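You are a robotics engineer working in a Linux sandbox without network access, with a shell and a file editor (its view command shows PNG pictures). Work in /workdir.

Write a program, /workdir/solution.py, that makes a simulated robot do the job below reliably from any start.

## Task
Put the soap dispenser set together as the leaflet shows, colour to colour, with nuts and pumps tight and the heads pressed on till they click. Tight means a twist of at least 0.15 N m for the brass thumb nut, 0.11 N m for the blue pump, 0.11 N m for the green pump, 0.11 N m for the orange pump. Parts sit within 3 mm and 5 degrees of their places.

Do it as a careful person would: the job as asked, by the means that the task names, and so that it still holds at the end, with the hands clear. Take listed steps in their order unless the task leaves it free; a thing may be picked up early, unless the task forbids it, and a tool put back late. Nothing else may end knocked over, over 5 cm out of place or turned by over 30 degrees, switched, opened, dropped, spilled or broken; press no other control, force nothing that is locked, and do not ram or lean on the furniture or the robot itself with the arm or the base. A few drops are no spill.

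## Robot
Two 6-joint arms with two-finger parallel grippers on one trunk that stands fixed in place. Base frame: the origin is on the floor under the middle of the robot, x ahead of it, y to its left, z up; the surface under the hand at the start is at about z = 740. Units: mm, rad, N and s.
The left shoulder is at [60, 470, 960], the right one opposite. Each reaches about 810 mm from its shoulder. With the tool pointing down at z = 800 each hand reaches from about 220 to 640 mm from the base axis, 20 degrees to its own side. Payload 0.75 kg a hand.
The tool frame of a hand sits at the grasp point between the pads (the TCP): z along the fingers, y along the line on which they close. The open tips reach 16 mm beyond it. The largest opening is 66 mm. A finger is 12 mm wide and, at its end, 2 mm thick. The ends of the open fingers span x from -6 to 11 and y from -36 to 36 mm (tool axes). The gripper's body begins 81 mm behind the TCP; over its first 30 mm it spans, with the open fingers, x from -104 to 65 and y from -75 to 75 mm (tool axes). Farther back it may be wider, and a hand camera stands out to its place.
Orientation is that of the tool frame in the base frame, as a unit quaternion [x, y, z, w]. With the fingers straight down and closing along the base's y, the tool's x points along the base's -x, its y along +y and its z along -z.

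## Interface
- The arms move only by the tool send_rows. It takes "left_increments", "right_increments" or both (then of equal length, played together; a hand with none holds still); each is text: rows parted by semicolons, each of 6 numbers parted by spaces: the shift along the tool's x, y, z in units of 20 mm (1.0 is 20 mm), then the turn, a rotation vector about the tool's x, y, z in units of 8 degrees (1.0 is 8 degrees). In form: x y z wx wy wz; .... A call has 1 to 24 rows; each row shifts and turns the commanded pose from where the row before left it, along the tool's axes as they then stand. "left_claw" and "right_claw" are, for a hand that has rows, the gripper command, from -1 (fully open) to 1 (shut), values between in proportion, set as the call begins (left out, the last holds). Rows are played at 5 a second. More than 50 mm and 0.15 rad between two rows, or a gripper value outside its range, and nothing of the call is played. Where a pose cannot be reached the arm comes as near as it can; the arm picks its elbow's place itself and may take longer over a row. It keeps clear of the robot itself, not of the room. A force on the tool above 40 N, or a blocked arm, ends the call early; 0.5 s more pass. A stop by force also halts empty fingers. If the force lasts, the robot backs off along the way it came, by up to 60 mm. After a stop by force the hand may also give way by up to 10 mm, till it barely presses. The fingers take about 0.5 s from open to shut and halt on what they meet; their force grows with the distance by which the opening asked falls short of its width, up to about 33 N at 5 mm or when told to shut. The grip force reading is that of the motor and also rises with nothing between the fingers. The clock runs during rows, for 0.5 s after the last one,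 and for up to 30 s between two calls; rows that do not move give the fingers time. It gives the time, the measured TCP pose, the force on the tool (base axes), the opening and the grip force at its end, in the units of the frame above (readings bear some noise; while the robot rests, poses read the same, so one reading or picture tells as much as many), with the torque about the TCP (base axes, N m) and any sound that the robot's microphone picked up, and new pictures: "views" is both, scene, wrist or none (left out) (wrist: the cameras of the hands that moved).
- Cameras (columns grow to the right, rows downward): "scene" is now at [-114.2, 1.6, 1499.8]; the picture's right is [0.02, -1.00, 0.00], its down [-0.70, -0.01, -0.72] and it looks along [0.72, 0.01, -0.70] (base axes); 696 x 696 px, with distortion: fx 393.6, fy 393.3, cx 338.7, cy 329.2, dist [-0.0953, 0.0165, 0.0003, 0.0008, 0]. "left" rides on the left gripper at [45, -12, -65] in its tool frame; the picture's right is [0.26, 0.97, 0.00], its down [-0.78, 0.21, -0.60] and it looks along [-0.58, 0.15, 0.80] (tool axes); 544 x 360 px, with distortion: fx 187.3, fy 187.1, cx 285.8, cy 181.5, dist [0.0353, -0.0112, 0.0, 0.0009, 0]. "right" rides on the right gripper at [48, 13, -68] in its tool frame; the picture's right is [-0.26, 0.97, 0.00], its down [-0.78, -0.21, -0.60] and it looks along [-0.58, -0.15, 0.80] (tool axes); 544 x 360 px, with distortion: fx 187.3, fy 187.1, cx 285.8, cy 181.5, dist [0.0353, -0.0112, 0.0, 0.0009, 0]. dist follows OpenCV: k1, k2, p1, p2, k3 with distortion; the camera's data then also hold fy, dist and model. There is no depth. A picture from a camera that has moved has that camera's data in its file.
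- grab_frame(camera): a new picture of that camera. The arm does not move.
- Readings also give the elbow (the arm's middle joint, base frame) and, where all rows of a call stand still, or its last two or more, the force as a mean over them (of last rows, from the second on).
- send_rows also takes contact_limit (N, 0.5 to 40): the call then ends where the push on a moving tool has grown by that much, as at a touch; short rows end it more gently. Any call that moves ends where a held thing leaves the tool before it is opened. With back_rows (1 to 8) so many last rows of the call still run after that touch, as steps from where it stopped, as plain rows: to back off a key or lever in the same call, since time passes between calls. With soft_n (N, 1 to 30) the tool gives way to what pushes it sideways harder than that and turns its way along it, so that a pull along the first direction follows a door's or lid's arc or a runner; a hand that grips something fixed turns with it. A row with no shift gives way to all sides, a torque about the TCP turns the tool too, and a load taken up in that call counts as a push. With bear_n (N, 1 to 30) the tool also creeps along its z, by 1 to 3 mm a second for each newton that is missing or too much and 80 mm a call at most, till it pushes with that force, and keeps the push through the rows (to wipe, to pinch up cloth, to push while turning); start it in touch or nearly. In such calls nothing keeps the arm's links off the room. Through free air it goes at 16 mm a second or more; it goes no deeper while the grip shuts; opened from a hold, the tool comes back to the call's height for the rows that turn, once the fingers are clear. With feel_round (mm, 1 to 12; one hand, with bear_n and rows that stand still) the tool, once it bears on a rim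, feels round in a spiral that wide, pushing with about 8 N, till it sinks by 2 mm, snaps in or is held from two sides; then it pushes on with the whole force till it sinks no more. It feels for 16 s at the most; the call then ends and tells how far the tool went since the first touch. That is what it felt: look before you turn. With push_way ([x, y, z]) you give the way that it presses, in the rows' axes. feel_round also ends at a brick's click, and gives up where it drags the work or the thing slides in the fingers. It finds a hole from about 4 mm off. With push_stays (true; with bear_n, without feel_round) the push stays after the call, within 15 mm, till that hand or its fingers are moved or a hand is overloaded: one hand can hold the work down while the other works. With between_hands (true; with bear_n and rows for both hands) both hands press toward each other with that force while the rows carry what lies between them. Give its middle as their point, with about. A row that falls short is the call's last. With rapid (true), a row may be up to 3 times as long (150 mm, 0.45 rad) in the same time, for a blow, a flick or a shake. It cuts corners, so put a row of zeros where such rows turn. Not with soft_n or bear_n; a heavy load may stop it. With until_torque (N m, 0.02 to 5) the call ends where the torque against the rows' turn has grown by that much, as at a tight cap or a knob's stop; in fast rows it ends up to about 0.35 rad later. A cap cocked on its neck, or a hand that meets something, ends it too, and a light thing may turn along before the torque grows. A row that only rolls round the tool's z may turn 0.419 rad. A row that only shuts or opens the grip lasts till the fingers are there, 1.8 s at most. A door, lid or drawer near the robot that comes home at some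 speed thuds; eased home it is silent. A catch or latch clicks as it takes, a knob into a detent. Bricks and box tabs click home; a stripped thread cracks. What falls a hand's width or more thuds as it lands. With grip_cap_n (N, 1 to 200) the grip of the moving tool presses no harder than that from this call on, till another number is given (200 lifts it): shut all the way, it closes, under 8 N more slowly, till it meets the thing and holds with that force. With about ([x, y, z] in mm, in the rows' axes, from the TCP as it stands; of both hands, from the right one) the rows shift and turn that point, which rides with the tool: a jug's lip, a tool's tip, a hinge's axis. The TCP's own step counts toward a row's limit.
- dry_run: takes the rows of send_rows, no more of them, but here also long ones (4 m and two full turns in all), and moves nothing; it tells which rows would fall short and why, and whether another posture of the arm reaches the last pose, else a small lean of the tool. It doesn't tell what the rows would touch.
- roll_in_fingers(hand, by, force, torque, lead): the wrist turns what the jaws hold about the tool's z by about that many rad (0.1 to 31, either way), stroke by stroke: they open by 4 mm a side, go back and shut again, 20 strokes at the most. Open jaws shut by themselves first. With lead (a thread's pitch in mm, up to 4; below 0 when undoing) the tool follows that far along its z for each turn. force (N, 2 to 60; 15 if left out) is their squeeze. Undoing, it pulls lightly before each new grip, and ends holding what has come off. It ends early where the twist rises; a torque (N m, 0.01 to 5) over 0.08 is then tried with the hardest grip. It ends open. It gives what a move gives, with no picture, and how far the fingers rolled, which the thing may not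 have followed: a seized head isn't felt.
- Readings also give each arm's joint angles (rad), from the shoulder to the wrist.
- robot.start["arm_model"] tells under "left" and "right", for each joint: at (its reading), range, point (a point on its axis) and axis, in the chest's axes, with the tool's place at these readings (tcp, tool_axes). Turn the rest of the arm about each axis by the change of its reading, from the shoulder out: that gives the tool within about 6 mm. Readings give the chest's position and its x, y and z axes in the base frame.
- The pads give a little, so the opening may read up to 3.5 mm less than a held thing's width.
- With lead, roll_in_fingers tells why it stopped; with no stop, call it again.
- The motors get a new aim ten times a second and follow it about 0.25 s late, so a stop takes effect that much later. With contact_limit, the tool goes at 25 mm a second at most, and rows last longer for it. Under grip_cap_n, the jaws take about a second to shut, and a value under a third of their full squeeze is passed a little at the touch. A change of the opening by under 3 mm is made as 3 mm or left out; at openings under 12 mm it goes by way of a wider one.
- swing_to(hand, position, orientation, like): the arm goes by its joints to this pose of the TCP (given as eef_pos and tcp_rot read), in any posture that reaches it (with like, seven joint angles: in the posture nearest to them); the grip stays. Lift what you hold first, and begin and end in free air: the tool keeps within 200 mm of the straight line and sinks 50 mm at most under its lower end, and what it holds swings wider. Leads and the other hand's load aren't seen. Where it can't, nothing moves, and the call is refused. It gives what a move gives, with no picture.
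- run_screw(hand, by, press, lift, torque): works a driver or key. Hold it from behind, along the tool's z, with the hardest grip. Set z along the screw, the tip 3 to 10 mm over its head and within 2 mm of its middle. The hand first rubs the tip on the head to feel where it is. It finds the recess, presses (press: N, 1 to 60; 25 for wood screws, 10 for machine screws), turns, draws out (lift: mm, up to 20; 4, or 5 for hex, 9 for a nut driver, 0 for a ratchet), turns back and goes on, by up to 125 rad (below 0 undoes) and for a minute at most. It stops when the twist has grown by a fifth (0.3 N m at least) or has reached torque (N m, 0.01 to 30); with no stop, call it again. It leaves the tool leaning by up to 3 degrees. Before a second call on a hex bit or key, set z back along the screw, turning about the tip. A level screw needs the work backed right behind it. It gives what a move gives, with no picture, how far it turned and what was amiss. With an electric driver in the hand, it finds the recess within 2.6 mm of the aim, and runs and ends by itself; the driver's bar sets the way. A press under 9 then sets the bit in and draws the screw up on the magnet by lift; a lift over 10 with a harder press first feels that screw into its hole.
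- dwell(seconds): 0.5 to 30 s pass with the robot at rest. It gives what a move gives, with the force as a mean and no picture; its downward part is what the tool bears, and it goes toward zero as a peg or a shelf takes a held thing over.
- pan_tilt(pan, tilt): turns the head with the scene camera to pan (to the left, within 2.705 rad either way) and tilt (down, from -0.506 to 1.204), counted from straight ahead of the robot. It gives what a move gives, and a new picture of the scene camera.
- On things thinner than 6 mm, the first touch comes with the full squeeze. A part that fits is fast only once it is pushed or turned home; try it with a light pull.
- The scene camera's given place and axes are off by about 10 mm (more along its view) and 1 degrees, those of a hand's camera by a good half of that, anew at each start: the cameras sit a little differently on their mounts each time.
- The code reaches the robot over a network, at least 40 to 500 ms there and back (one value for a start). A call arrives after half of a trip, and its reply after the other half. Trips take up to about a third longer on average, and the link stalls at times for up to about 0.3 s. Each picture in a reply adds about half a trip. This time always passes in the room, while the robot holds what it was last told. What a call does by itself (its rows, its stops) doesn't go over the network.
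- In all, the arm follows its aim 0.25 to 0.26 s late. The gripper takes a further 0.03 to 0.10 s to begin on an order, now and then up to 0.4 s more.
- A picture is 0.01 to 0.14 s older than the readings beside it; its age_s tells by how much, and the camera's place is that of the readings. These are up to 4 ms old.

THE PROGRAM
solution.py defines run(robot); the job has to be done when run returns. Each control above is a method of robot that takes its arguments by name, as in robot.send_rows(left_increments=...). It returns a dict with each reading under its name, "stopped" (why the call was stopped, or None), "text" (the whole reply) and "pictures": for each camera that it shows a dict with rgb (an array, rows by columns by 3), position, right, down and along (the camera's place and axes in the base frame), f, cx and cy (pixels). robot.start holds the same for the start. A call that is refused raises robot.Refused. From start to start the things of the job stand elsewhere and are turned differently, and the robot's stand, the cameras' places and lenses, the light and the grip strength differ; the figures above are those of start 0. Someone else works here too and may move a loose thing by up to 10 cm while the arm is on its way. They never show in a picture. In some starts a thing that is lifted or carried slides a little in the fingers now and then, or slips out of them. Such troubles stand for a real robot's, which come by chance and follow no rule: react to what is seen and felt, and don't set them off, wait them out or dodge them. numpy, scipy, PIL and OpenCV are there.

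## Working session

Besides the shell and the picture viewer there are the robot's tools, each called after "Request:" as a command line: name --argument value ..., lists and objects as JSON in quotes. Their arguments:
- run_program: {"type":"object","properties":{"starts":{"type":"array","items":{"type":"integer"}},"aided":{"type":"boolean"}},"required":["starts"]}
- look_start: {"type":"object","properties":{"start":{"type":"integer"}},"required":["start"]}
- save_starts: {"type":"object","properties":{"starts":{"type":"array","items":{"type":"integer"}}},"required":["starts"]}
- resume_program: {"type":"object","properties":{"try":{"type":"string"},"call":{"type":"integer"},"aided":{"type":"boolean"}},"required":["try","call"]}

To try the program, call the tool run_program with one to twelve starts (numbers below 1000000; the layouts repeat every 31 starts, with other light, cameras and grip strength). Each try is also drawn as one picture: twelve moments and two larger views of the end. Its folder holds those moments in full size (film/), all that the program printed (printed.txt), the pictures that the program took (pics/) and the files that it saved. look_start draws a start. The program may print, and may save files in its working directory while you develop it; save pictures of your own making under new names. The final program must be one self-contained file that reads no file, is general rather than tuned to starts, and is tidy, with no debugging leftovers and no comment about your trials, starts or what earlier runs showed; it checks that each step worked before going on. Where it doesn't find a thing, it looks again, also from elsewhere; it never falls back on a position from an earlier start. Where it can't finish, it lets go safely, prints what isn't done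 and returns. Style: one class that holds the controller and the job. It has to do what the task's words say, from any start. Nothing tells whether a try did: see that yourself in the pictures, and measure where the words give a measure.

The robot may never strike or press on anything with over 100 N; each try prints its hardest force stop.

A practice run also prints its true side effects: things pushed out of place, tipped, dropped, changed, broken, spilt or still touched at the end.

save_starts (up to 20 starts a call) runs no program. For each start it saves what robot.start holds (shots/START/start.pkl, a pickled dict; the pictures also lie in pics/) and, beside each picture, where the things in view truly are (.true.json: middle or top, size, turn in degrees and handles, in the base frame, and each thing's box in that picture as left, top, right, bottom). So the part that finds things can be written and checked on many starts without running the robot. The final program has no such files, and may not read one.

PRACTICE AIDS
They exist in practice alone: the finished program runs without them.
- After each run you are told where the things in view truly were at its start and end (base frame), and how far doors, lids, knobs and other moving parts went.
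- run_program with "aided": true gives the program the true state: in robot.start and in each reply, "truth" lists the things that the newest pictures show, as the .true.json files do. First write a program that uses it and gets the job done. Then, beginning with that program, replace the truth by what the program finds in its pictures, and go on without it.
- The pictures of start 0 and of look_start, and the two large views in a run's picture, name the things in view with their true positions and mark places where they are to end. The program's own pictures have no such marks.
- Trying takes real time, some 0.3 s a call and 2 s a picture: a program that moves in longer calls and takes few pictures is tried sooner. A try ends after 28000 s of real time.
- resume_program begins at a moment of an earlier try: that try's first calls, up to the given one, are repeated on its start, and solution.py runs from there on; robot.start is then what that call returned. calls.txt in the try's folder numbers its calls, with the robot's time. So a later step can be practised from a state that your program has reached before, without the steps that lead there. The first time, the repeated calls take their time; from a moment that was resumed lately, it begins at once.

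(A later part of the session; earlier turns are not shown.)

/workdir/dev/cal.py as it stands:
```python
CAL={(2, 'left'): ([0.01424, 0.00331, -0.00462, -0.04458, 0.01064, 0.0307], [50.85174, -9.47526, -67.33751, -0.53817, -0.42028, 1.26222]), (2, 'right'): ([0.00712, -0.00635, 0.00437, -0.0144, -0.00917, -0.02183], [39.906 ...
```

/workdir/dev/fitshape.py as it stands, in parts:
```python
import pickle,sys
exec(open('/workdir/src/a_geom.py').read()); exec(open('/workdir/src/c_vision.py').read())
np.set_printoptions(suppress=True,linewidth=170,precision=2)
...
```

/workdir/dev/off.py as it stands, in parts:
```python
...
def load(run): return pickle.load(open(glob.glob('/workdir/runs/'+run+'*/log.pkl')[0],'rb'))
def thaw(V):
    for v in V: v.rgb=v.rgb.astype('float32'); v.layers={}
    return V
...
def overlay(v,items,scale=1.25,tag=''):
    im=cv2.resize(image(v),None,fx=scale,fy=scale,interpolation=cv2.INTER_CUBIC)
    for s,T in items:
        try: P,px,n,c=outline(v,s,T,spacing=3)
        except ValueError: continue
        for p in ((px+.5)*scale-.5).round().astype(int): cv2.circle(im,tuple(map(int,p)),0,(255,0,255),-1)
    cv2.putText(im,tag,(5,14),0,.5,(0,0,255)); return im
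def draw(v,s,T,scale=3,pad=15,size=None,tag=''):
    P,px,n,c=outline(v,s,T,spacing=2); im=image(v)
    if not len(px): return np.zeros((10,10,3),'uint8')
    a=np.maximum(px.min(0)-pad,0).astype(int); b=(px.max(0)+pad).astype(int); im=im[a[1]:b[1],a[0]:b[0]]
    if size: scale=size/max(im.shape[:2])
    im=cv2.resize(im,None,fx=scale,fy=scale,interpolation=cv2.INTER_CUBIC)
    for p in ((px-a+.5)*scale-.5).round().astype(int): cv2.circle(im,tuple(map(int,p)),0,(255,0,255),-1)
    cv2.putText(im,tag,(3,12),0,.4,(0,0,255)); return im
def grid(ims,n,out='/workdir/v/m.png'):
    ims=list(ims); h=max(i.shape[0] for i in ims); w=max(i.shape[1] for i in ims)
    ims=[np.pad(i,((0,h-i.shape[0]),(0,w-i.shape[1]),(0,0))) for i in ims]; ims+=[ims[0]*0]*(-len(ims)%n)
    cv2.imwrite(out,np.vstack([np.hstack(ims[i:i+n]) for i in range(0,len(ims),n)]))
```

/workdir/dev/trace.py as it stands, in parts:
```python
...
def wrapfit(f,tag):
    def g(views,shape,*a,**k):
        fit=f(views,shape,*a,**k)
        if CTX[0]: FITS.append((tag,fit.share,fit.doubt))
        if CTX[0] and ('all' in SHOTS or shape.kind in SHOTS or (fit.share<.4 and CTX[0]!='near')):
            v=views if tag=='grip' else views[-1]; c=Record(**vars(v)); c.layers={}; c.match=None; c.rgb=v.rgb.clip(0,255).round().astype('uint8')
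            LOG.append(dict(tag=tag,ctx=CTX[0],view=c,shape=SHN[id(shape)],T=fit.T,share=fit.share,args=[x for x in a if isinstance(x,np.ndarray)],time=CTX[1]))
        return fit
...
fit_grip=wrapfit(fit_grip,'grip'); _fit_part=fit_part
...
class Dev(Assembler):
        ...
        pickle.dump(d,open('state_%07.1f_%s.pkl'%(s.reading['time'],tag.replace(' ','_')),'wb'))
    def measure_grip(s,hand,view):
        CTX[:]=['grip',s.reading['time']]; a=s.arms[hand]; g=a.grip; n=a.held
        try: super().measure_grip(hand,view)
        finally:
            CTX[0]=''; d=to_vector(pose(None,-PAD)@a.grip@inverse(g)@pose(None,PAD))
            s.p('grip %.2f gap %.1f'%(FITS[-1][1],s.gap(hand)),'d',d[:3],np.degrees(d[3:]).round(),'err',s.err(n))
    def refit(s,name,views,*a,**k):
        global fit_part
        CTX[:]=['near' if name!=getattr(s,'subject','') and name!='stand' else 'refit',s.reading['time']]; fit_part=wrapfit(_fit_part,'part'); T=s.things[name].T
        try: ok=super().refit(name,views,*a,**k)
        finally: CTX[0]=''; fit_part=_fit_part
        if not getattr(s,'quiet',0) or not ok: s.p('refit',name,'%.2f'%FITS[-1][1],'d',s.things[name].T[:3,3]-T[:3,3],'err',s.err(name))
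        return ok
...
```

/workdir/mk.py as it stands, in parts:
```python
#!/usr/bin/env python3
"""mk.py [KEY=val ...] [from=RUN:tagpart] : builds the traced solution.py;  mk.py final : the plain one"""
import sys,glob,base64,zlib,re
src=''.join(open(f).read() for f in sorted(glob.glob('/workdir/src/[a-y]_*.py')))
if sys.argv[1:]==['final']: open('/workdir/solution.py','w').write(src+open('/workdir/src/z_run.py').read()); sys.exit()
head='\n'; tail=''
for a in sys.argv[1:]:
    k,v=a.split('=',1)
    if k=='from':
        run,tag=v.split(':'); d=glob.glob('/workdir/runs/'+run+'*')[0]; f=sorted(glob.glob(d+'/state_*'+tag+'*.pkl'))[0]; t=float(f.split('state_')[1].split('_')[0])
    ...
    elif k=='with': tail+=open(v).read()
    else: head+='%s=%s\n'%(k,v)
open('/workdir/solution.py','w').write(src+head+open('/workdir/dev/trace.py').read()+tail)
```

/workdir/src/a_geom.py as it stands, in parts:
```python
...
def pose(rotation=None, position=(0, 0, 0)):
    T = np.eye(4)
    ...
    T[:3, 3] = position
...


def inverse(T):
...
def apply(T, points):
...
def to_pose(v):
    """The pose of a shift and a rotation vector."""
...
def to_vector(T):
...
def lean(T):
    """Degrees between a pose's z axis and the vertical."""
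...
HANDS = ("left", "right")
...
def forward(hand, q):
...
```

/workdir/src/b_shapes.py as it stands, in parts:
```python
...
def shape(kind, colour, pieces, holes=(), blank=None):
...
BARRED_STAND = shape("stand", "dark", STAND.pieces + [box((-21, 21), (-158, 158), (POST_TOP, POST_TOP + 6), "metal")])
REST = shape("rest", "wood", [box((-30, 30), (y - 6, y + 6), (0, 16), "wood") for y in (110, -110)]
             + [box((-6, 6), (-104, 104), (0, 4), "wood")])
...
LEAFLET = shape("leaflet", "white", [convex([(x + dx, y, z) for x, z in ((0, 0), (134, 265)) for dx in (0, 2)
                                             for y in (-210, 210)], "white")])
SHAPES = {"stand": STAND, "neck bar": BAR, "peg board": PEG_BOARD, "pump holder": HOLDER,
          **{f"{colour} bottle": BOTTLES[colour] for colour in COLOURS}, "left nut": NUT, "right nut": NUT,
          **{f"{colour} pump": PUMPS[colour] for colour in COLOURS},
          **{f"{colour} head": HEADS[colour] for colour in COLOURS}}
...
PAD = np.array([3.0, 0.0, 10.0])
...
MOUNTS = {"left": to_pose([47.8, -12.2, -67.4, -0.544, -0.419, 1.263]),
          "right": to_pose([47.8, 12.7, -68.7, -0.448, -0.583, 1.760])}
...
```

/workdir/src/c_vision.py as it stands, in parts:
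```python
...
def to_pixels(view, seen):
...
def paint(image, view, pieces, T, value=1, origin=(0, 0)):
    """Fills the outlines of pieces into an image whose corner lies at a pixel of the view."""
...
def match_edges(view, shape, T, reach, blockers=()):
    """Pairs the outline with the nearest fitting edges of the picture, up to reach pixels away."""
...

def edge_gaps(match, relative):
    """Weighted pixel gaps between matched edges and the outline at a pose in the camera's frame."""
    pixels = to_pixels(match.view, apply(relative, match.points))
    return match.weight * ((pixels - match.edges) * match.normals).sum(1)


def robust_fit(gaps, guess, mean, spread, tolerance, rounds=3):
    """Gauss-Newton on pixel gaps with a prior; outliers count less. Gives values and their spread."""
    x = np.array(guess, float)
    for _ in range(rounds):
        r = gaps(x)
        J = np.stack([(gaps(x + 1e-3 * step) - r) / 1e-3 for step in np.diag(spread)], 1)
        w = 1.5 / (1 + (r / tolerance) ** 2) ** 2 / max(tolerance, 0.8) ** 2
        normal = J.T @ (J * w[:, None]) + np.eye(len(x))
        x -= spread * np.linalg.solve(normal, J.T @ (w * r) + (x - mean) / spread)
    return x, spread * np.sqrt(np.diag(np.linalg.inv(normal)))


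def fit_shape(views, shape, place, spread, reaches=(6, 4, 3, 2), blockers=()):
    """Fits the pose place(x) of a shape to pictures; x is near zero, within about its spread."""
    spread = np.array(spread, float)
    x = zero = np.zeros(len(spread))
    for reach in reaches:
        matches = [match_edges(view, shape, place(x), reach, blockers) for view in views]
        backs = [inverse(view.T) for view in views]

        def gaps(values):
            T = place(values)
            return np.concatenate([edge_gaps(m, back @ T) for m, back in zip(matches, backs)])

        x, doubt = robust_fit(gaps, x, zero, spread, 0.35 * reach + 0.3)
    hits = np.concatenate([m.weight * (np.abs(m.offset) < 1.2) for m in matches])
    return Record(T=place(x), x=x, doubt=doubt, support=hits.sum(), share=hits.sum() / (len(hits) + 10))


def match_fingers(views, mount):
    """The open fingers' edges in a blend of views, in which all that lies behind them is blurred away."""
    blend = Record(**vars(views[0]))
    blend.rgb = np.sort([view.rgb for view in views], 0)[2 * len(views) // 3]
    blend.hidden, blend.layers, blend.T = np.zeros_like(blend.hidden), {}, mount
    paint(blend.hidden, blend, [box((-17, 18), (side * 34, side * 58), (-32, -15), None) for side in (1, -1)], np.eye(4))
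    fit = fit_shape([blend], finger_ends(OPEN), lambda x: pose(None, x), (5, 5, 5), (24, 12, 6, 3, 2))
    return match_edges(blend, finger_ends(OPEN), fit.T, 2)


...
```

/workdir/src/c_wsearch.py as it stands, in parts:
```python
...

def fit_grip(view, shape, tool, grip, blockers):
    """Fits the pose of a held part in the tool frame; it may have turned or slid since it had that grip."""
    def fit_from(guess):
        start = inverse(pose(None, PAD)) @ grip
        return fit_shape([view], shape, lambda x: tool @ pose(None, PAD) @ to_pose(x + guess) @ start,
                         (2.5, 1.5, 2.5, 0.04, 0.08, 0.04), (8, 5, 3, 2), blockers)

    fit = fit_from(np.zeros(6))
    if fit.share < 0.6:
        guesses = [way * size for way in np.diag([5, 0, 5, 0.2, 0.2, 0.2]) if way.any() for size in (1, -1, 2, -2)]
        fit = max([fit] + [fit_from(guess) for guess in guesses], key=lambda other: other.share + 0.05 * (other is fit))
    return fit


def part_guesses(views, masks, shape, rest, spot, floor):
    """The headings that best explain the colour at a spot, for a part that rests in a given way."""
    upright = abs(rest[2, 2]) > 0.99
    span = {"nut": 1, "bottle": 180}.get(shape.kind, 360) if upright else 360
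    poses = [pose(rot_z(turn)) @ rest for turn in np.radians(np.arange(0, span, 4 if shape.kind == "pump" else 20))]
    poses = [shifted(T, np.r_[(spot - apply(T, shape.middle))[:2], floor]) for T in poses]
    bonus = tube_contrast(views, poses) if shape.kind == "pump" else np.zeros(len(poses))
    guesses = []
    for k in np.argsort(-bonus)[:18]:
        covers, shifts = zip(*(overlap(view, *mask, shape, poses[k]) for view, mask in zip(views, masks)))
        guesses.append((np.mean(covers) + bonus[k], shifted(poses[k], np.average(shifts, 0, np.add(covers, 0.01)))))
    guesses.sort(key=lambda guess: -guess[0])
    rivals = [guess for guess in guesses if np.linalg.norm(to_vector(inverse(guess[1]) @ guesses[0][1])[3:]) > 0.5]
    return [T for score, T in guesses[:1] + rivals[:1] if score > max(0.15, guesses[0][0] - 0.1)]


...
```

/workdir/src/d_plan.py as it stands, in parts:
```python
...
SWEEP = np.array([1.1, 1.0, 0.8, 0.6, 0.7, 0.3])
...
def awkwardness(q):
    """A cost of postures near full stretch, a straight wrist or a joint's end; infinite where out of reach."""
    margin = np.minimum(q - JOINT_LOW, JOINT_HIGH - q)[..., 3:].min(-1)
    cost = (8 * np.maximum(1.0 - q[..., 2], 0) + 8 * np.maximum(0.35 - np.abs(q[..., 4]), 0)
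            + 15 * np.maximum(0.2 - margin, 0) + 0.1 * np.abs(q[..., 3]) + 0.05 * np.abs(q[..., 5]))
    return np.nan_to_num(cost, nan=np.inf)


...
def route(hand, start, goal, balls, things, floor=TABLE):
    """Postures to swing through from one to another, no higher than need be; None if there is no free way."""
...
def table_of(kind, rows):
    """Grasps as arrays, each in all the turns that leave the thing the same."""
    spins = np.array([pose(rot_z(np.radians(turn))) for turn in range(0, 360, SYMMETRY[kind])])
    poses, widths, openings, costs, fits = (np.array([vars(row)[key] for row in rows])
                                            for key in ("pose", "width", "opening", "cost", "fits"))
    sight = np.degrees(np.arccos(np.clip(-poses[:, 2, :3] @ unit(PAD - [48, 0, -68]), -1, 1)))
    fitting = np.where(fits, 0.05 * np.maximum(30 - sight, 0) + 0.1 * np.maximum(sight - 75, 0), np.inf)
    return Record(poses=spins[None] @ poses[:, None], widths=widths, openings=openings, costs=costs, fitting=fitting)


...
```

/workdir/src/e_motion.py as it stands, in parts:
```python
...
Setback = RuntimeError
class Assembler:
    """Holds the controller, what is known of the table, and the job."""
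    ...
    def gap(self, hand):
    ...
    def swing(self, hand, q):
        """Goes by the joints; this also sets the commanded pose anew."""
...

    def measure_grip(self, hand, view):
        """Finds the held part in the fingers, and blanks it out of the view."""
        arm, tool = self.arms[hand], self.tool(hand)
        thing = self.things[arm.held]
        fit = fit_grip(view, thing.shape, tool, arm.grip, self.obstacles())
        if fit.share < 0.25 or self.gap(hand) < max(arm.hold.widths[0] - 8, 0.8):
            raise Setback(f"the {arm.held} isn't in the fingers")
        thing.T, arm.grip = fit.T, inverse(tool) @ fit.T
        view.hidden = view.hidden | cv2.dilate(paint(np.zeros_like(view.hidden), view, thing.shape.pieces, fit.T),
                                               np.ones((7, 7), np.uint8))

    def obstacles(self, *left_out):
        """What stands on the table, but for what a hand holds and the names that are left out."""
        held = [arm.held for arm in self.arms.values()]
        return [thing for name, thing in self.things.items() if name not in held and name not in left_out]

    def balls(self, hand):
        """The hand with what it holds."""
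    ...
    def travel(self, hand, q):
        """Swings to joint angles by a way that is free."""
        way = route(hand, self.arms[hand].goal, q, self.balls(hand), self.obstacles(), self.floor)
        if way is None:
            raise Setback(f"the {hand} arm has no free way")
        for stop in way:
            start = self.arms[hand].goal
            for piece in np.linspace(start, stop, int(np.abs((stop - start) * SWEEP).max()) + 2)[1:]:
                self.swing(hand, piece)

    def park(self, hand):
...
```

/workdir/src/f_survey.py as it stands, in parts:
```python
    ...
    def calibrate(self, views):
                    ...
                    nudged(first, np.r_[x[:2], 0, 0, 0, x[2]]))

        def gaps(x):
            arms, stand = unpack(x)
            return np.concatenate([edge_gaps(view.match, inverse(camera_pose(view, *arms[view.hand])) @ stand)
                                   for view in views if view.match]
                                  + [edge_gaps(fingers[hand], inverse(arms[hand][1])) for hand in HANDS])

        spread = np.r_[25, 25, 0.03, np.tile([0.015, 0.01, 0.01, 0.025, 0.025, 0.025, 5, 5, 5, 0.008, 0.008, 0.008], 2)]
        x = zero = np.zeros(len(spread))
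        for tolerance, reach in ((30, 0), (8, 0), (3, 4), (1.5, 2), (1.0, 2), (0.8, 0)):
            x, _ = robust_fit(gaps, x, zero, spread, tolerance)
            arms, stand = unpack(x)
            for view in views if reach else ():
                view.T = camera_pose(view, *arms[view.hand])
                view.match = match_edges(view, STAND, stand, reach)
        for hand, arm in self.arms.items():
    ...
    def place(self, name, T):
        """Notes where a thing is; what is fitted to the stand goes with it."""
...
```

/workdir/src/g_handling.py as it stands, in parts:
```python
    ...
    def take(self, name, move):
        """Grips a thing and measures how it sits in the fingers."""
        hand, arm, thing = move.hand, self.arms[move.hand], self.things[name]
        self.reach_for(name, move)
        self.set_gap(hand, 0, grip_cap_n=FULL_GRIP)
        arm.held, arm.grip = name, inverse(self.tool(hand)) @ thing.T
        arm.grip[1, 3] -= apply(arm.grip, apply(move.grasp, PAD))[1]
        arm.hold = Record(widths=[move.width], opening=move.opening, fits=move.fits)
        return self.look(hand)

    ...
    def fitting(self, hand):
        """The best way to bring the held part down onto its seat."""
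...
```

Request:
run_program --starts '[6,9]' --aided true

```text
start 6: the program ran to its end; ended at 267 s after 137 calls; force stops 0; side effects: ds orange is still touched; picture: runs/040_start6/film.png
truly, at the start (base frame, mm): neck bar middle [334.0, 69.0, 759.0], turned -86.0 degrees; blue dispenser bottle middle [412.0, 304.0, 800.0], turned -85.0 degrees; green dispenser bottle middle [597.0, 354.0, 800.0], turned -62.0 degrees; orange dispenser bottle middle [376.0, 394.0, 800.0], turned -82.0 degrees; brass thumb nut middle [652.0, 192.0, 748.0], turned 113.0 degrees; brass thumb nut middle [544.0, 134.0, 748.0], turned 103.0 degrees; blue pump middle [652.0, -145.0, 754.0], turned 57.0 degrees; blue pump head middle [234.0, -230.0, 751.0], turned -16.0 degrees; green pump middle [317.0, -427.0, 754.0], turned 135.0 degrees; green pump head middle [259.0, -402.0, 751.0], turned -20.0 degrees; orange pump middle [491.0, -445.0, 754.0], turned 77.0 degrees; orange pump head middle [381.0, -296.0, 751.0], turned -87.0 degrees; bar rest middle [334.0, 69.0, 748.0], turned -86.0 degrees; dispenser stand middle [468.0, 0.0, 803.0], turned -90.0 degrees; peg board middle [337.0, -283.0, 752.0], turned -95.0 degrees; pump holder middle [546.0, -358.0, 794.0], turned -98.0 degrees
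truly, at the end (base frame, mm): neck bar middle [334.0, 69.0, 759.0], turned -86.0 degrees; blue dispenser bottle middle [412.0, 304.0, 800.0], turned -85.0 degrees; green dispenser bottle middle [597.0, 354.0, 800.0], turned -62.0 degrees; orange dispenser bottle middle [376.0, 394.0, 960.0], turned -81.0 degrees; brass thumb nut middle [652.0, 192.0, 748.0], turned 113.0 degrees; brass thumb nut middle [544.0, 134.0, 748.0], turned 103.0 degrees; blue pump middle [652.0, -145.0, 754.0], turned 57.0 degrees; blue pump head middle [234.0, -230.0, 751.0], turned -16.0 degrees; green pump middle [317.0, -427.0, 754.0], turned 135.0 degrees; green pump head middle [259.0, -402.0, 751.0], turned -20.0 degrees; orange pump middle [491.0, -445.0, 754.0], turned 77.0 degrees; orange pump head middle [381.0, -296.0, 751.0], turned -87.0 degrees; bar rest middle [334.0, 69.0, 748.0], turned -86.0 degrees; pump holder middle [546.0, -358.0, 794.0], turned -98.0 degrees
 214 REACH_FOR orange bottle left c1 w22 tilt41 e2.57
 253  refit orange bottle 0.82 d [1.3 0.1 0.1] err [ 1.3  5.2 -1.3] l1/0
 255  refit orange bottle 0.79 d [0.2 0.  0.3] err [ 1.3  5.5 -1.1] l2/0
 255  refit blue bottle 0.73 d [ 1.5 -3.9 -0.7] err [ 2.8  3.1 -1.3] l1/0
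 261 grip 0.69 gap 20.5 d [-1.1 -0.6 -0.3] [ 1. -1.  3.] err [ 2.4  4.9 -1. ] l3/1
 266 grip 0.62 gap 20.5 d [-0.3  0.2  0.6] [1. 1. 0.] err [ 3.2  6.8 -0.7] l1/1
 266 SEAT orange bottle left c1 w22 tilt40 e1.02
  File "solution.py", line 1733, in seat
    self.travel(hand, move.rise[-1])
    ~~~~~~~~~~~^^^^^^^^^^^^^^^^^^^^^
  File "solution.py", line 1392, in travel
    self.swing(hand, piece)
    ~~~~~~~~~~^^^^^^^^^^^^^
  File "solution.py", line 1338, in swing
    raise Setback(f"the {hand} arm can't swing: {refusal}") from None
RuntimeError: the left arm can't swing: it found no way there; nothing moved

start 9: the program ran to its end; ended at 291 s after 157 calls; force stops 0; side effects: ds green is still touched; picture: runs/040_start9/film.png
truly, at the start (base frame, mm): neck bar middle [315.0, 107.0, 759.0], turned -90.0 degrees; blue dispenser bottle middle [219.0, 492.0, 800.0], turned 68.0 degrees; green dispenser bottle middle [237.0, 324.0, 800.0], turned -26.0 degrees; orange dispenser bottle middle [324.0, 446.0, 800.0], turned 67.0 degrees; brass thumb nut middle [316.0, 330.0, 748.0], turned 111.0 degrees; blue pump middle [533.0, -161.0, 754.0], turned -134.0 degrees; blue pump head middle [511.0, -283.0, 751.0], turned -179.0 degrees; green pump middle [524.0, -17.0, 754.0], turned 52.0 degrees; green pump head middle [411.0, -438.0, 751.0], turned 101.0 degrees; orange pump middle [393.0, -189.0, 754.0], turned 69.0 degrees; orange pump head middle [321.0, -392.0, 751.0], turned -29.0 degrees; bar rest middle [315.0, 107.0, 748.0], turned -90.0 degrees; dispenser stand middle [418.0, 50.0, 803.0], turned -90.0 degrees; pump holder middle [438.0, -270.0, 794.0], turned -90.0 degrees; peg board middle [298.0, -260.0, 752.0], turned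 -90.0 degrees; leaflet middle [716.0, 19.0, 873.0], turned -90.0 degrees
truly, at the end (base frame, mm): neck bar middle [315.0, 107.0, 759.0], turned -90.0 degrees; blue dispenser bottle middle [219.0, 492.0, 800.0], turned 68.0 degrees; green dispenser bottle middle [237.0, 323.0, 801.0], turned -26.0 degrees; orange dispenser bottle middle [418.0, -35.0, 810.0], turned -87.0 degrees; brass thumb nut middle [316.0, 330.0, 748.0], turned 111.0 degrees; brass thumb nut middle [204.0, 83.0, 748.0], turned 166.0 degrees; blue pump middle [533.0, -161.0, 754.0], turned -134.0 degrees; green pump middle [524.0, -17.0, 754.0], turned 52.0 degrees; green pump head middle [411.0, -438.0, 751.0], turned 101.0 degrees; orange pump middle [393.0, -189.0, 754.0], turned 69.0 degrees; orange pump head middle [321.0, -392.0, 751.0], turned -29.0 degrees; bar rest middle [315.0, 107.0, 748.0], turned -90.0 degrees; dispenser stand middle [418.0, 50.0, 803.0], turned -90.0 degrees
 202 REACH_FOR orange bottle left c1 w22 tilt30 e2.20
 240  refit orange bottle 0.82 d [0.2 0.7 0.3] err [ 1.8 -0.4  0.8] l0/0
 242  refit orange bottle 0.86 d [-0.4  0.2 -0.2] err [ 1.6 -0.4  0.5] l1/0
 242  refit blue bottle 0.82 d [ 0.5  0.9 -0.1] err [-0.3  1.2  0.1] l1/0
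 242  refit left nut 0.00 d [0. 0. 0.] err [ 0.7 -0.4  0.5] l0/0
 247 grip 0.70 gap 20.4 d [-1.3  0.3  1.4] [1. 1. 2.] err [0.9 0.6 0. ] l0/0
 250 grip 0.75 gap 20.4 d [-1.2  0.2  1.2] [1. 1. 1.] err [ 0.7  0.7 -0.9] l2/0
 250 SEAT orange bottle left c1 w22 tilt32 e1.30
 256  grip 0.73 gap 20.4 d [-1.8 -0.4  1.9] [0. 2. 2.] err [ 3.5 -2.7 -2.7] l2/1
 256  refit stand 0.79 d [-0.4 -0.4 -0.3] err [ 0.4 -0.8 -0.6] l0/0
 259  grip 0.74 gap 20.6 d [-0.7  0.3  0.6] [-0.  0. -0.] err [ 3.7 -2.6 -3.3] l1/3
 259  refit stand 0.85 d [ 0.7 -0.6 -1. ] err [ 1.  -1.6 -1.5] l0/0
 264  peck [ 2.8 -2.2 13.9]
 268  peck [1.4 0.1 6.3]
 277  CHECK_SEAT orange bottle
 277   refit stand 0.79 d [-0.4  0.1  0.2] err [ 0.6 -1.5 -1.3] l0/0
 277   refit orange bottle 0.83 d [0.3 0.3 0.9] err [ 0.9 -0.9 -0.5] l0/0
 277 DONE orange bottle [ 0.  0. 70.] yaw 3.0 tilt 0 stand [418.0, 50.0] -90.0 real 229
 277 REACH_FOR green bottle left c1 w22 tilt9 e2.59
 282  refit green bottle 0.53 d [ 0.5  0.2 -0. ] err [0.7 0.2 0.9] l1/0
 284  refit green bottle 0.58 d [ 0.8 -1.1 -0.3] err [ 1.3 -0.4  0.6] l0/0
 284  refit neck bar 0.86 d [ 0.1 -0.8 -0.2] err [ 1.2 -1.  -1.1] l0/0
 284  refit left nut 0.89 d [-0.   0.7 -0.1] err [0.7 0.2 0.4] l0/0
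 291 grip 0.18 gap 19.0 d [ 0. -0.  0.] [0. 0. 0.] err [1.3 0.6 0.6] l0/0
  File "solution.py", line 1359, in look
    self.measure_grip(hand, view)
    ~~~~~~~~~~~~~~~~~^^^^^^^^^^^^
  File "solution.py", line 2011, in measure_grip
    try: super().measure_grip(hand,view)
         ~~~~~~~~~~~~~~~~~~~~^^^^^^^^^^^
  File "solution.py", line 1368, in measure_grip
    raise Setback(f"the {arm.held} isn't in the fingers")
RuntimeError: the green bottle isn't in the fingers
```

```bash
cd /workdir && cat > dev/v.py <<'EOF'
exec(open('/workdir/dev/off.py').read())
SHI={**SHAPES,'leaflet':LEAFLET,'rest':REST,'barred':BARRED_STAND}
def state(run,tag='end'):
    d=pickle.load(open(sorted(glob.glob('/workdir/runs/'+run+'*/state_*'+tag+'*.pkl'))[-1],'rb'))
    for t in d['things'].values(): t.shape=SHI[t.shape]
    return Record(**d)
def logs(run):
    Lg=load(run); thaw([e['view'] for e in Lg]); return Lg
def pic(e,scale=1.0,crop=False):
    v=e['view']; tag='%.0f %s %s %.2f'%(e['time'],e['tag'],e['shape'],e['share'])
    return draw(v,SHI[e['shape']],e['T'],size=crop,pad=30,tag=tag) if crop else overlay(v,[(SHI[e['shape']],e['T'])],scale,tag)
if __name__=='__main__' and len(sys.argv)>2 and sys.argv[0].endswith('v.py'):
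    # v.py RUN 'python filter on e' [crop px] [max]
    Lg=[e for e in logs(sys.argv[1]) if eval(sys.argv[2],dict(e=e,t=e['time'],**e))]; crop=int(sys.argv[3]) if len(sys.argv)>3 else 0
    Lg=Lg[-int(sys.argv[4]) if len(sys.argv)>4 else -6:]; grid([pic(e,1.0,crop) for e in Lg],min(len(Lg),1200//crop if crop else 2))
EOF
python dev/v.py 040_start9 't>280 and "green" in shape' 
cat > /tmp/a.py <<'EOF'
exec(open('/workdir/dev/v.py').read())
s=state('040_start6'); a=s.arms['left']; print(a.goal,a.aim,forward('left',a.goal)[:3,3])
EOF
python /tmp/a.py; tail -5 runs/040_start6/calls.txt
```

```text
[-0.13 -0.4   2.29 -2.42 -0.91  1.9 ] [-0.16 -0.43  2.28 -2.3  -0.91  1.89] [ 374.    404.04 1017.39]
132 259.9 s send_rows
133 260.9 s send_rows
134 264.8 s send_rows
135 265.7 s send_rows
136 267.0 s swing_to
```

View /workdir/v/m.png

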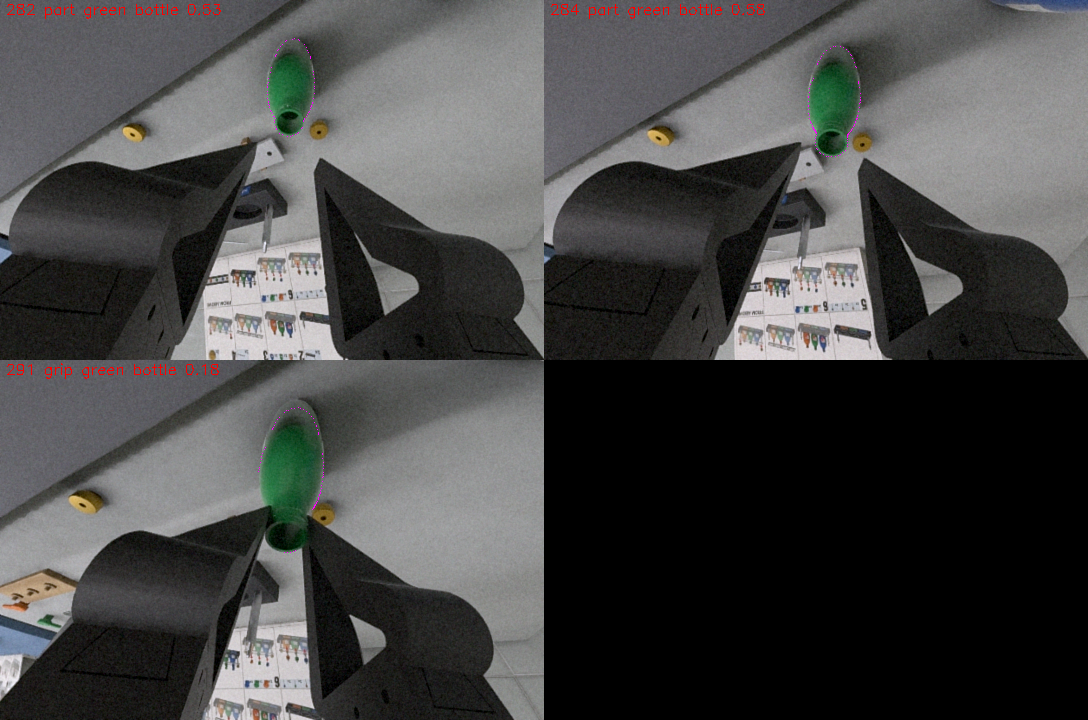

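```bash
cd /workdir && cat > /tmp/a.py <<'EOF'
exec(open('/workdir/dev/v.py').read())
np.set_printoptions(precision=3)
def revive(s):
    x=Assembler.__new__(Assembler); vars(x).update(vars(s)); return x
for r in ('040_start6','040_start9'):
    s=state(r)
    for h in HANDS: print(s.arms[h].offset,to_vector(s.arms[h].mount)-to_vector(MOUNTS[h]))
x=revive(state('040_start6')); x.gap=lambda h:20
m=x.fitting('left'); print(m.q,m.rise[-1])
a=x.arms['left']; way=route('left',a.goal,m.rise[-1],x.balls('left'),x.obstacles(),x.floor)
for q in [a.goal]+way: print(q,forward('left',q)[:3,3])
for q in np.linspace(a.goal,way[0],9): print('  ',q,forward('left',q)[:3,3])
EOF
python /tmp/a.py; sed -n 128,137p runs/040_start6/calls.txt
```

```text
[ 0.03   0.012 -0.006 -0.115 -0.005  0.013] [ 0.318  4.082  6.75  -0.003  0.006  0.004]
[-0.009 -0.004  0.003  0.061 -0.029  0.029] [-14.694  -2.643   9.654   0.     -0.004  -0.004]
[-0.001  0.002 -0.002  0.006 -0.005  0.017] [ 3.705 -1.291 -7.584  0.008  0.006 -0.003]
[ 0.02   0.009 -0.007 -0.051 -0.005 -0.025] [-7.811  0.117  6.568 -0.009 -0.002 -0.003]
[ 0.948  0.856  1.018 -0.125  0.575  0.216] [ 0.948  0.797  0.942 -0.104  0.71   0.19 ]
[-0.125 -0.404  2.287 -2.416 -0.909  1.896] [ 374.     404.042 1017.393]
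[-0.125 -0.432  2.205 -2.466 -0.994  1.983] [ 374.     404.042 1047.393]
[ 0.948  0.797  0.942 -0.104  0.71   0.19 ] [467.448 -74.609 923.92 ]
   [-0.125 -0.404  2.287 -2.416 -0.909  1.896] [ 374.     404.042 1017.393]
   [-0.125 -0.407  2.277 -2.422 -0.92   1.907] [ 374.183  403.968 1021.162]
   [-0.125 -0.411  2.266 -2.428 -0.931  1.918] [ 374.313  403.914 1024.926]
   [-0.125 -0.414  2.256 -2.435 -0.941  1.929] [ 374.391  403.883 1028.685]
   [-0.125 -0.418  2.246 -2.441 -0.952  1.939] [ 374.416  403.872 1032.439]
   [-0.125 -0.421  2.236 -2.447 -0.962  1.95 ] [ 374.389  403.883 1036.187]
   [-0.125 -0.425  2.225 -2.454 -0.973  1.961] [ 374.31   403.915 1039.929]
   [-0.125 -0.428  2.215 -2.46  -0.983  1.972] [ 374.18   403.968 1043.664]
   [-0.125 -0.432  2.205 -2.466 -0.994  1.983] [ 374.     404.042 1047.393]
128 254.4 s send_rows
129 255.4 s send_rows
130 257.6 s send_rows
131 258.6 s send_rows
132 259.9 s send_rows
133 260.9 s send_rows
134 264.8 s send_rows
135 265.7 s send_rows
136 267.0 s swing_to
```

```bash
cd /workdir && cat >> /tmp/a.py <<'EOF'
for q in np.linspace(way[0],way[1],9): print('  ',q,forward('left',q)[:3,3],180-lean(forward('left',q)),lean(forward('left',q)@a.grip))
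O=[];M=[]
for r in sorted(glob.glob('/workdir/runs/03[3489]*')):
    V,Th,arms=pickle.load(open(r+'/log.pkl','rb'))
    for h in HANDS: O.append(arms[h].offset); M.append(np.r_[arms[h].mount[:3,3]-MOUNTS[h][:3,3],Rotation.from_matrix(arms[h].mount[:3,:3]@MOUNTS[h][:3,:3].T).as_rotvec()])
O=np.array(O);M=np.array(M)
for k in (0,1): print(O[k::2].mean(0),O[k::2].std(0),abs(O[k::2]).max(0)); print(M[k::2].mean(0),M[k::2].std(0),abs(M[k::2]).max(0))
EOF
python /tmp/a.py | tail -13
```

```text
   [-0.125 -0.432  2.205 -2.466 -0.994  1.983] [ 374.     404.042 1047.393] 41.36770315608581 1.3241157865700643
   [ 0.009 -0.278  2.047 -2.171 -0.781  1.759] [ 451.841  350.44  1100.143] 58.02123719342046 19.036212599590545
   [ 0.143 -0.125  1.889 -1.876 -0.568  1.535] [ 516.123  300.677 1143.307] 71.28792647053318 32.819105988384855
   [ 0.277  0.029  1.731 -1.581 -0.355  1.311] [ 567.119  253.394 1165.745] 79.63841234458299 41.09835730237703
   [ 0.412  0.182  1.573 -1.285 -0.142  1.086] [ 602.768  203.422 1160.392] 81.7813950604631 42.879319117373065
   [ 0.546  0.336  1.416 -0.99   0.071  0.862] [ 617.608  145.14  1126.099] 77.43867282909198 38.23091265412825
   [ 0.68   0.49   1.258 -0.695  0.284  0.638] [ 603.911   76.174 1068.006] 67.65585880772832 28.331047841098865
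   [ 0.814  0.643  1.1   -0.399  0.497  0.414] [554.7    -0.136 996.335] 54.33959546732993 14.966866284536422
   [ 0.948  0.797  0.942 -0.104  0.71   0.19 ] [467.448 -74.609 923.92 ] 40.05076039301454 1.2074182697257333e-06
[-0.003  0.001  0.     0.008 -0.011  0.015] [0.016 0.005 0.006 0.044 0.026 0.033] [0.042 0.012 0.013 0.114 0.063 0.072]
[-0.153  0.305 -0.281 -0.001  0.    -0.002] [4.383 3.44  5.408 0.006 0.006 0.005] [10.89   7.69  12.595  0.014  0.013  0.015]
[-0.004  0.002 -0.002  0.008 -0.006 -0.002] [0.014 0.005 0.007 0.039 0.023 0.026] [0.028 0.012 0.016 0.096 0.063 0.049]
[-1.176  0.123  2.164 -0.001  0.001  0.001] [4.802 2.885 5.247 0.006 0.006 0.005] [14.825  6.104 12.036  0.015  0.017  0.017]
```

```bash
cd /workdir && cat > dev/ed.py <<'EOF'
def sub(path, old, new, count=1):
    path=path if '/' in path else __import__('glob').glob('/workdir/src/'+path+'*.py')[0]
    s=open(path).read(); assert old in s, (path, old); assert count!=1 or s.count(old)==1, ('many',path,old); open(path,'w').write(s.replace(old,new))
def swap(path, start, end, new):
    path=path if '/' in path else __import__('glob').glob('/workdir/src/'+path+'*.py')[0]
    s=open(path).read(); a=s.index(start); b=s.index(end,a+1) if end else len(s); open(path,'w').write(s[:a]+new+s[b:])
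EOF
python - <<'EOF'
exec(open('/workdir/dev/ed.py').read())
swap('c_vision','def edge_gaps','def robust_fit','''def edge_gaps(match, relative, swell=0.0):
    """Weighted pixel gaps between matched edges and the outline at a pose in the camera's frame."""
    pixels = to_pixels(match.view, apply(relative, match.points))
    return match.weight * (((pixels - match.edges) * match.normals).sum(1) + swell)


''')
swap('c_vision','def fit_shape','def match_fingers','''def fit_shape(views, shape, place, spread, reaches=(6, 4, 3, 2), blockers=(), swell=(0.0, 0.8)):
    """Fits the pose place(x) of a shape to pictures; x is near zero, within about its spread.

    Blur and shading move all edges in or out a little. That swell, given as mean and spread in pixels,
    is fitted too, so that it isn't taken for a change of distance.
    """
    spread = np.r_[spread, swell[1]]
    x = mean = np.r_[np.zeros(len(spread) - 1), swell[0]]
    for reach in reaches:
        matches = [match_edges(view, shape, place(x[:-1]), reach, blockers) for view in views]
        backs = [inverse(view.T) for view in views]

        def gaps(values):
            T = place(values[:-1])
            return np.concatenate([edge_gaps(m, back @ T, values[-1]) for m, back in zip(matches, backs)])

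        x, doubt = robust_fit(gaps, x, mean, spread, 0.35 * reach + 0.3)
    hits = np.concatenate([m.weight * (np.abs(m.offset - np.clip(x[-1], -0.7, 0.7)) < 1.2) for m in matches])
    return Record(T=place(x[:-1]), x=x[:-1], swell=x[-1], doubt=doubt, share=hits.sum() / (len(hits) + 10))


''')
swap('c_wsearch','def fit_grip','def part_guesses','''def fit_grip(view, shape, tool, grip, swell, blockers):
    """Fits a held part near the grip that it had; the fit says if it has turned or slid since."""
    def fit_from(guess, loose):
        start = inverse(pose(None, PAD)) @ grip
        fit = fit_shape([view], shape, lambda x: tool @ pose(None, PAD) @ to_pose(x + guess) @ start,
                        loose * np.array([1, 1, 1, 0.02, 0.03, 0.02]), (8, 5, 3, 2), blockers, swell)
        fit.slid = loose > 1
        return fit

    fits = [fit_from(np.zeros(6), 1)]
    if np.linalg.norm(fits[0].x[:3]) > 2.5 or np.linalg.norm(fits[0].x[3:]) > 0.07:
        fits = [fit_from(np.zeros(6), 4)]
    if fits[0].share < 0.55:
        fits += [fit_from(size * way, 4) for way in np.diag([5, 0, 5, 0.2, 0.2, 0.2]) if way.any() for size in (1, -1, 2, -2)]
    return max(fits, key=lambda fit: fit.share + 0.1 * (fit is fits[0]))


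''')
swap('e_motion','    def measure_grip','    def obstacles','''    def measure_grip(self, hand, view):
        """Finds the held part in the fingers, and blanks it out of the view."""
        arm, tool = self.arms[hand], self.tool(hand)
        thing, hold = self.things[arm.held], arm.hold
        fit = fit_grip(view, thing.shape, tool, hold.grip, hold.swell or (0.0, 0.8), self.obstacles())
        if self.gap(hand) < max(hold.width - 8, 0.8):
            raise Setback(f"the {arm.held} isn't in the fingers")
        if fit.share > 0.3:
            arm.grip = inverse(tool) @ fit.T
            if fit.slid or not hold.swell:
                hold.grip, hold.swell = arm.grip, (fit.swell, 0.4)
        thing.T = tool @ arm.grip
        covered = paint(np.zeros_like(view.hidden), view, thing.shape.pieces, thing.T)
        view.hidden = view.hidden | cv2.dilate(covered, np.ones((7, 7), np.uint8))

''')
sub('g_hand','Record(widths=[move.width], opening=move.opening, fits=move.fits)','Record(width=move.width, opening=move.opening, fits=move.fits, grip=arm.grip, swell=None)')
sub('g_hand','arm.hold.widths[0]','arm.hold.width')
sub('d_plan','+ 15 * np.maximum(0.2 - margin, 0) + 0.1','+ 15 * np.maximum(0.2 - margin, 0) + 0.6 * (q[..., 4] < 0) + 0.1')
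sub('d_plan','0.05 * np.maximum(30 - sight, 0)','0.08 * np.maximum(40 - sight, 0)')
sub('f_survey','[0.015, 0.01, 0.01, 0.025, 0.025, 0.025, 5, 5, 5, 0.008, 0.008, 0.008]','[0.018, 0.008, 0.008, 0.05, 0.03, 0.035, 6, 5, 6, 0.008, 0.008, 0.008]')
sub('e_motion','''            for piece in np.linspace(start, stop, int(np.abs((stop - start) * SWEEP).max()) + 2)[1:]:
                self.swing(hand, piece)
''','''            for piece in np.linspace(start, stop, int(np.abs((stop - start) * SWEEP).max()) + 2)[1:-1]:
                if abs(piece[4]) > 0.3:
                    self.swing(hand, piece)
            self.swing(hand, stop)
''')
sub('/workdir/dev/trace.py',"FITS.append((tag,fit.share,fit.doubt))","FITS.append((tag,fit.share,fit.swell))")
sub('/workdir/dev/trace.py',"'grip %.2f gap %.1f'%(FITS[-1][1],s.gap(hand))","'grip %.2f/%.1f gap %.1f'%(*FITS[-1][1:],s.gap(hand))")
sub('/workdir/dev/trace.py',"'%.2f'%FITS[-1][1]","'%.2f/%.1f'%FITS[-1][1:]")
EOF
./mk.py STOP="'blue pump'" SHOTS="('all',)" from=040_start9:fit_orange
```

```text
resume 040_start9 call ['121'] state_00202.4_fit_orange_bottle.pkl
```

Request:
resume_program --try "040_start9" --call 121 --aided true

```text
start 9: the program ran to its end; ended at 634 s after 210 calls; force stops 0; side effects: ds nut0 is still touched; ds orange does not stay where it was left; ds bar does not stay where it was left; ds green does not stay where it was left; ds nut0 does not stay where it was left; ds blue does not stay where it was left; picture: runs/041_start9/film.png
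truly, at the start (base frame, mm): neck bar middle [315.0, 107.0, 759.0], turned -90.0 degrees; blue dispenser bottle middle [219.0, 492.0, 800.0], turned 68.0 degrees; green dispenser bottle middle [237.0, 324.0, 800.0], turned -26.0 degrees; orange dispenser bottle middle [324.0, 446.0, 800.0], turned 67.0 degrees; brass thumb nut middle [316.0, 330.0, 748.0], turned 111.0 degrees; blue pump middle [533.0, -161.0, 754.0], turned -134.0 degrees; blue pump head middle [511.0, -283.0, 751.0], turned -179.0 degrees; green pump middle [524.0, -17.0, 754.0], turned 52.0 degrees; green pump head middle [411.0, -438.0, 751.0], turned 101.0 degrees; orange pump middle [393.0, -189.0, 754.0], turned 69.0 degrees; orange pump head middle [321.0, -392.0, 751.0], turned -29.0 degrees; bar rest middle [315.0, 107.0, 748.0], turned -90.0 degrees; dispenser stand middle [418.0, 50.0, 803.0], turned -90.0 degrees; pump holder middle [438.0, -270.0, 794.0], turned -90.0 degrees; peg board middle [298.0, -260.0, 752.0], turned -90.0 degrees; leaflet middle [716.0, 19.0, 873.0], turned -90.0 degrees
truly, at the end (base frame, mm): neck bar middle [410.0, 49.0, 853.0], turned 90.0 degrees; blue dispenser bottle middle [413.0, 136.0, 812.0], turned 91.0 degrees; green dispenser bottle middle [413.0, 50.0, 812.0], turned -88.0 degrees; orange dispenser bottle middle [414.0, -35.0, 812.0], turned -88.0 degrees; brass thumb nut middle [410.0, 193.0, 864.0], turned 143.0 degrees; brass thumb nut middle [204.0, 83.0, 748.0], turned 166.0 degrees; blue pump middle [533.0, -161.0, 754.0], turned -134.0 degrees; green pump middle [524.0, -17.0, 754.0], turned 52.0 degrees; green pump head middle [411.0, -438.0, 751.0], turned 101.0 degrees; orange pump middle [393.0, -189.0, 754.0], turned 69.0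 degrees; orange pump head middle [321.0, -392.0, 751.0], turned -29.0 degrees; dispenser stand middle [414.0, 50.0, 805.0], turned -90.0 degrees; bar rest middle [316.0, 107.0, 748.0], turned -90.0 degrees; leaflet middle [716.0, 19.0, 873.0], turned -90.0 degrees
EAT left nut left c1 w24 tilt12 e1.77
 380  grip 0.84/0.5 gap 24.4 d [-0.1  0.1  0.1] [ 0. -0. -0.] err [ 0.5 -0.5 -0.8] l0/2
 380  refit stand 0.77/-0.7 d [ 1.8  1.3 -0. ] err [ 1.5 -1.4 -0.8] l0/0
 383  grip 0.81/0.4 gap 24.4 d [-0.1 -0.   0.1] [ 0. -0.  0.] err [ 1.3 -0.6 -0.7] l0/2
 383  refit stand 0.75/-0.3 d [ 0.4 -0.8  0.1] err [ 1.9 -2.1 -0.6] l0/0
 387  peck [0.9 0.5 0.1]
 394  CHECK_SEAT left nut
 394   refit stand 0.76/-0.1 d [-0.  -0.4  0.1] err [ 1.8 -2.5 -0.6] l0/0
 394   refit left nut 0.85/0.1 d [ 1.1  1.1 -1.5] err [ 1.7 -1.4 -1.9] l1/0
 394 TIGHTEN left nut
 394  REACH_FOR left nut left c3 w24 tilt1 e1.58 turn-269
 399   refit stand 0.71/0.1 d [-0.8  1.6  0. ] err [ 1.  -1.  -0.6] l0/0
 399   refit left nut 0.83/0.3 d [-0.8 -0.5 -0.7] err [ 0.7 -0.3 -2.6] l0/0
 402   refit stand 0.81/0.2 d [-0.4  0.1 -0. ] err [ 0.6 -0.8 -0.6] l0/0
 402   refit left nut 0.88/0.3 d [-0.   0.2  0.1] err [ 0.6 -0.  -2.6] l0/0
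 414  turn -269 twist 0.05 gap 36.3/0 [-0.3 -1.2 -1.4] [  0.   0. 128.] yaw 233.0 tilt 0 stand [418.0, 50.0] -90.0
 436  turn -269 twist -0.01 gap 23.8/6 [-1.4 -2.2 -0.2] [  0.   0. 127.] yaw -33.0 tilt 0 stand [418.0, 50.0] -90.0
 461  turn -269 twist -0.00 gap 23.8/9 [ 0.1 -0.9 -1.3] [  0.   0. 126.] yaw 57.0 tilt 0 stand [418.0, 50.0] -90.0
 487  turn -269 twist 0.03 gap 23.7/8 [-1.1 -1.2 -0.4] [  0.   0. 126.] yaw 146.0 tilt 0 stand [418.0, 50.0] -90.0
 512  turn -269 twist 0.02 gap 23.8/8 [-1.3 -1.2  0.6] [ -1.   0. 125.] yaw 236.0 tilt 0 stand [418.0, 50.0] -90.0
 537  turn -269 twist 0.04 gap 23.7/8 [-1.5 -1.3  0. ] [ -1.   0. 124.] yaw -33.0 tilt 0 stand [418.0, 50.0] -90.0
 562  turn -269 twist -0.00 gap 23.7/8 [-1.3 -1.4  1.6] [  0.   0. 123.] yaw 56.0 tilt 0 stand [417.0, 50.0] -90.0
 588  turn -269 twist 0.07 gap 23.8/9 [-0.7 -1.1  2. ] [  0.   0. 123.] yaw 147.0 tilt 0 stand [417.0, 50.0] -90.0
 613  turn -269 twist 0.12 gap 23.7/8 [-1.2 -1.6  2.8] [  0.   0. 122.] yaw 237.0 tilt 0 stand [417.0, 50.0] -90.0
  File "solution.py", line 1316, in follow
    return self.play(hand, path, **options)
           ~~~~~~~~~^^^^^^^^^^^^^^^^^^^^^^^
  File "solution.py", line 1310, in play
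    return self.send(hand, aims, **options)
           ~~~~~~~~~^^^^^^^^^^^^^^^^^^^^^^^
  File "solution.py", line 1296, in send
    raise Setback(f"the {hand} arm stopped: {reply['stopped'] or 'out of reach'}")
RuntimeError: the left arm stopped: stopped in row 16 (left hand): the held thing left the tool; the commanded pose is now the measured one
```

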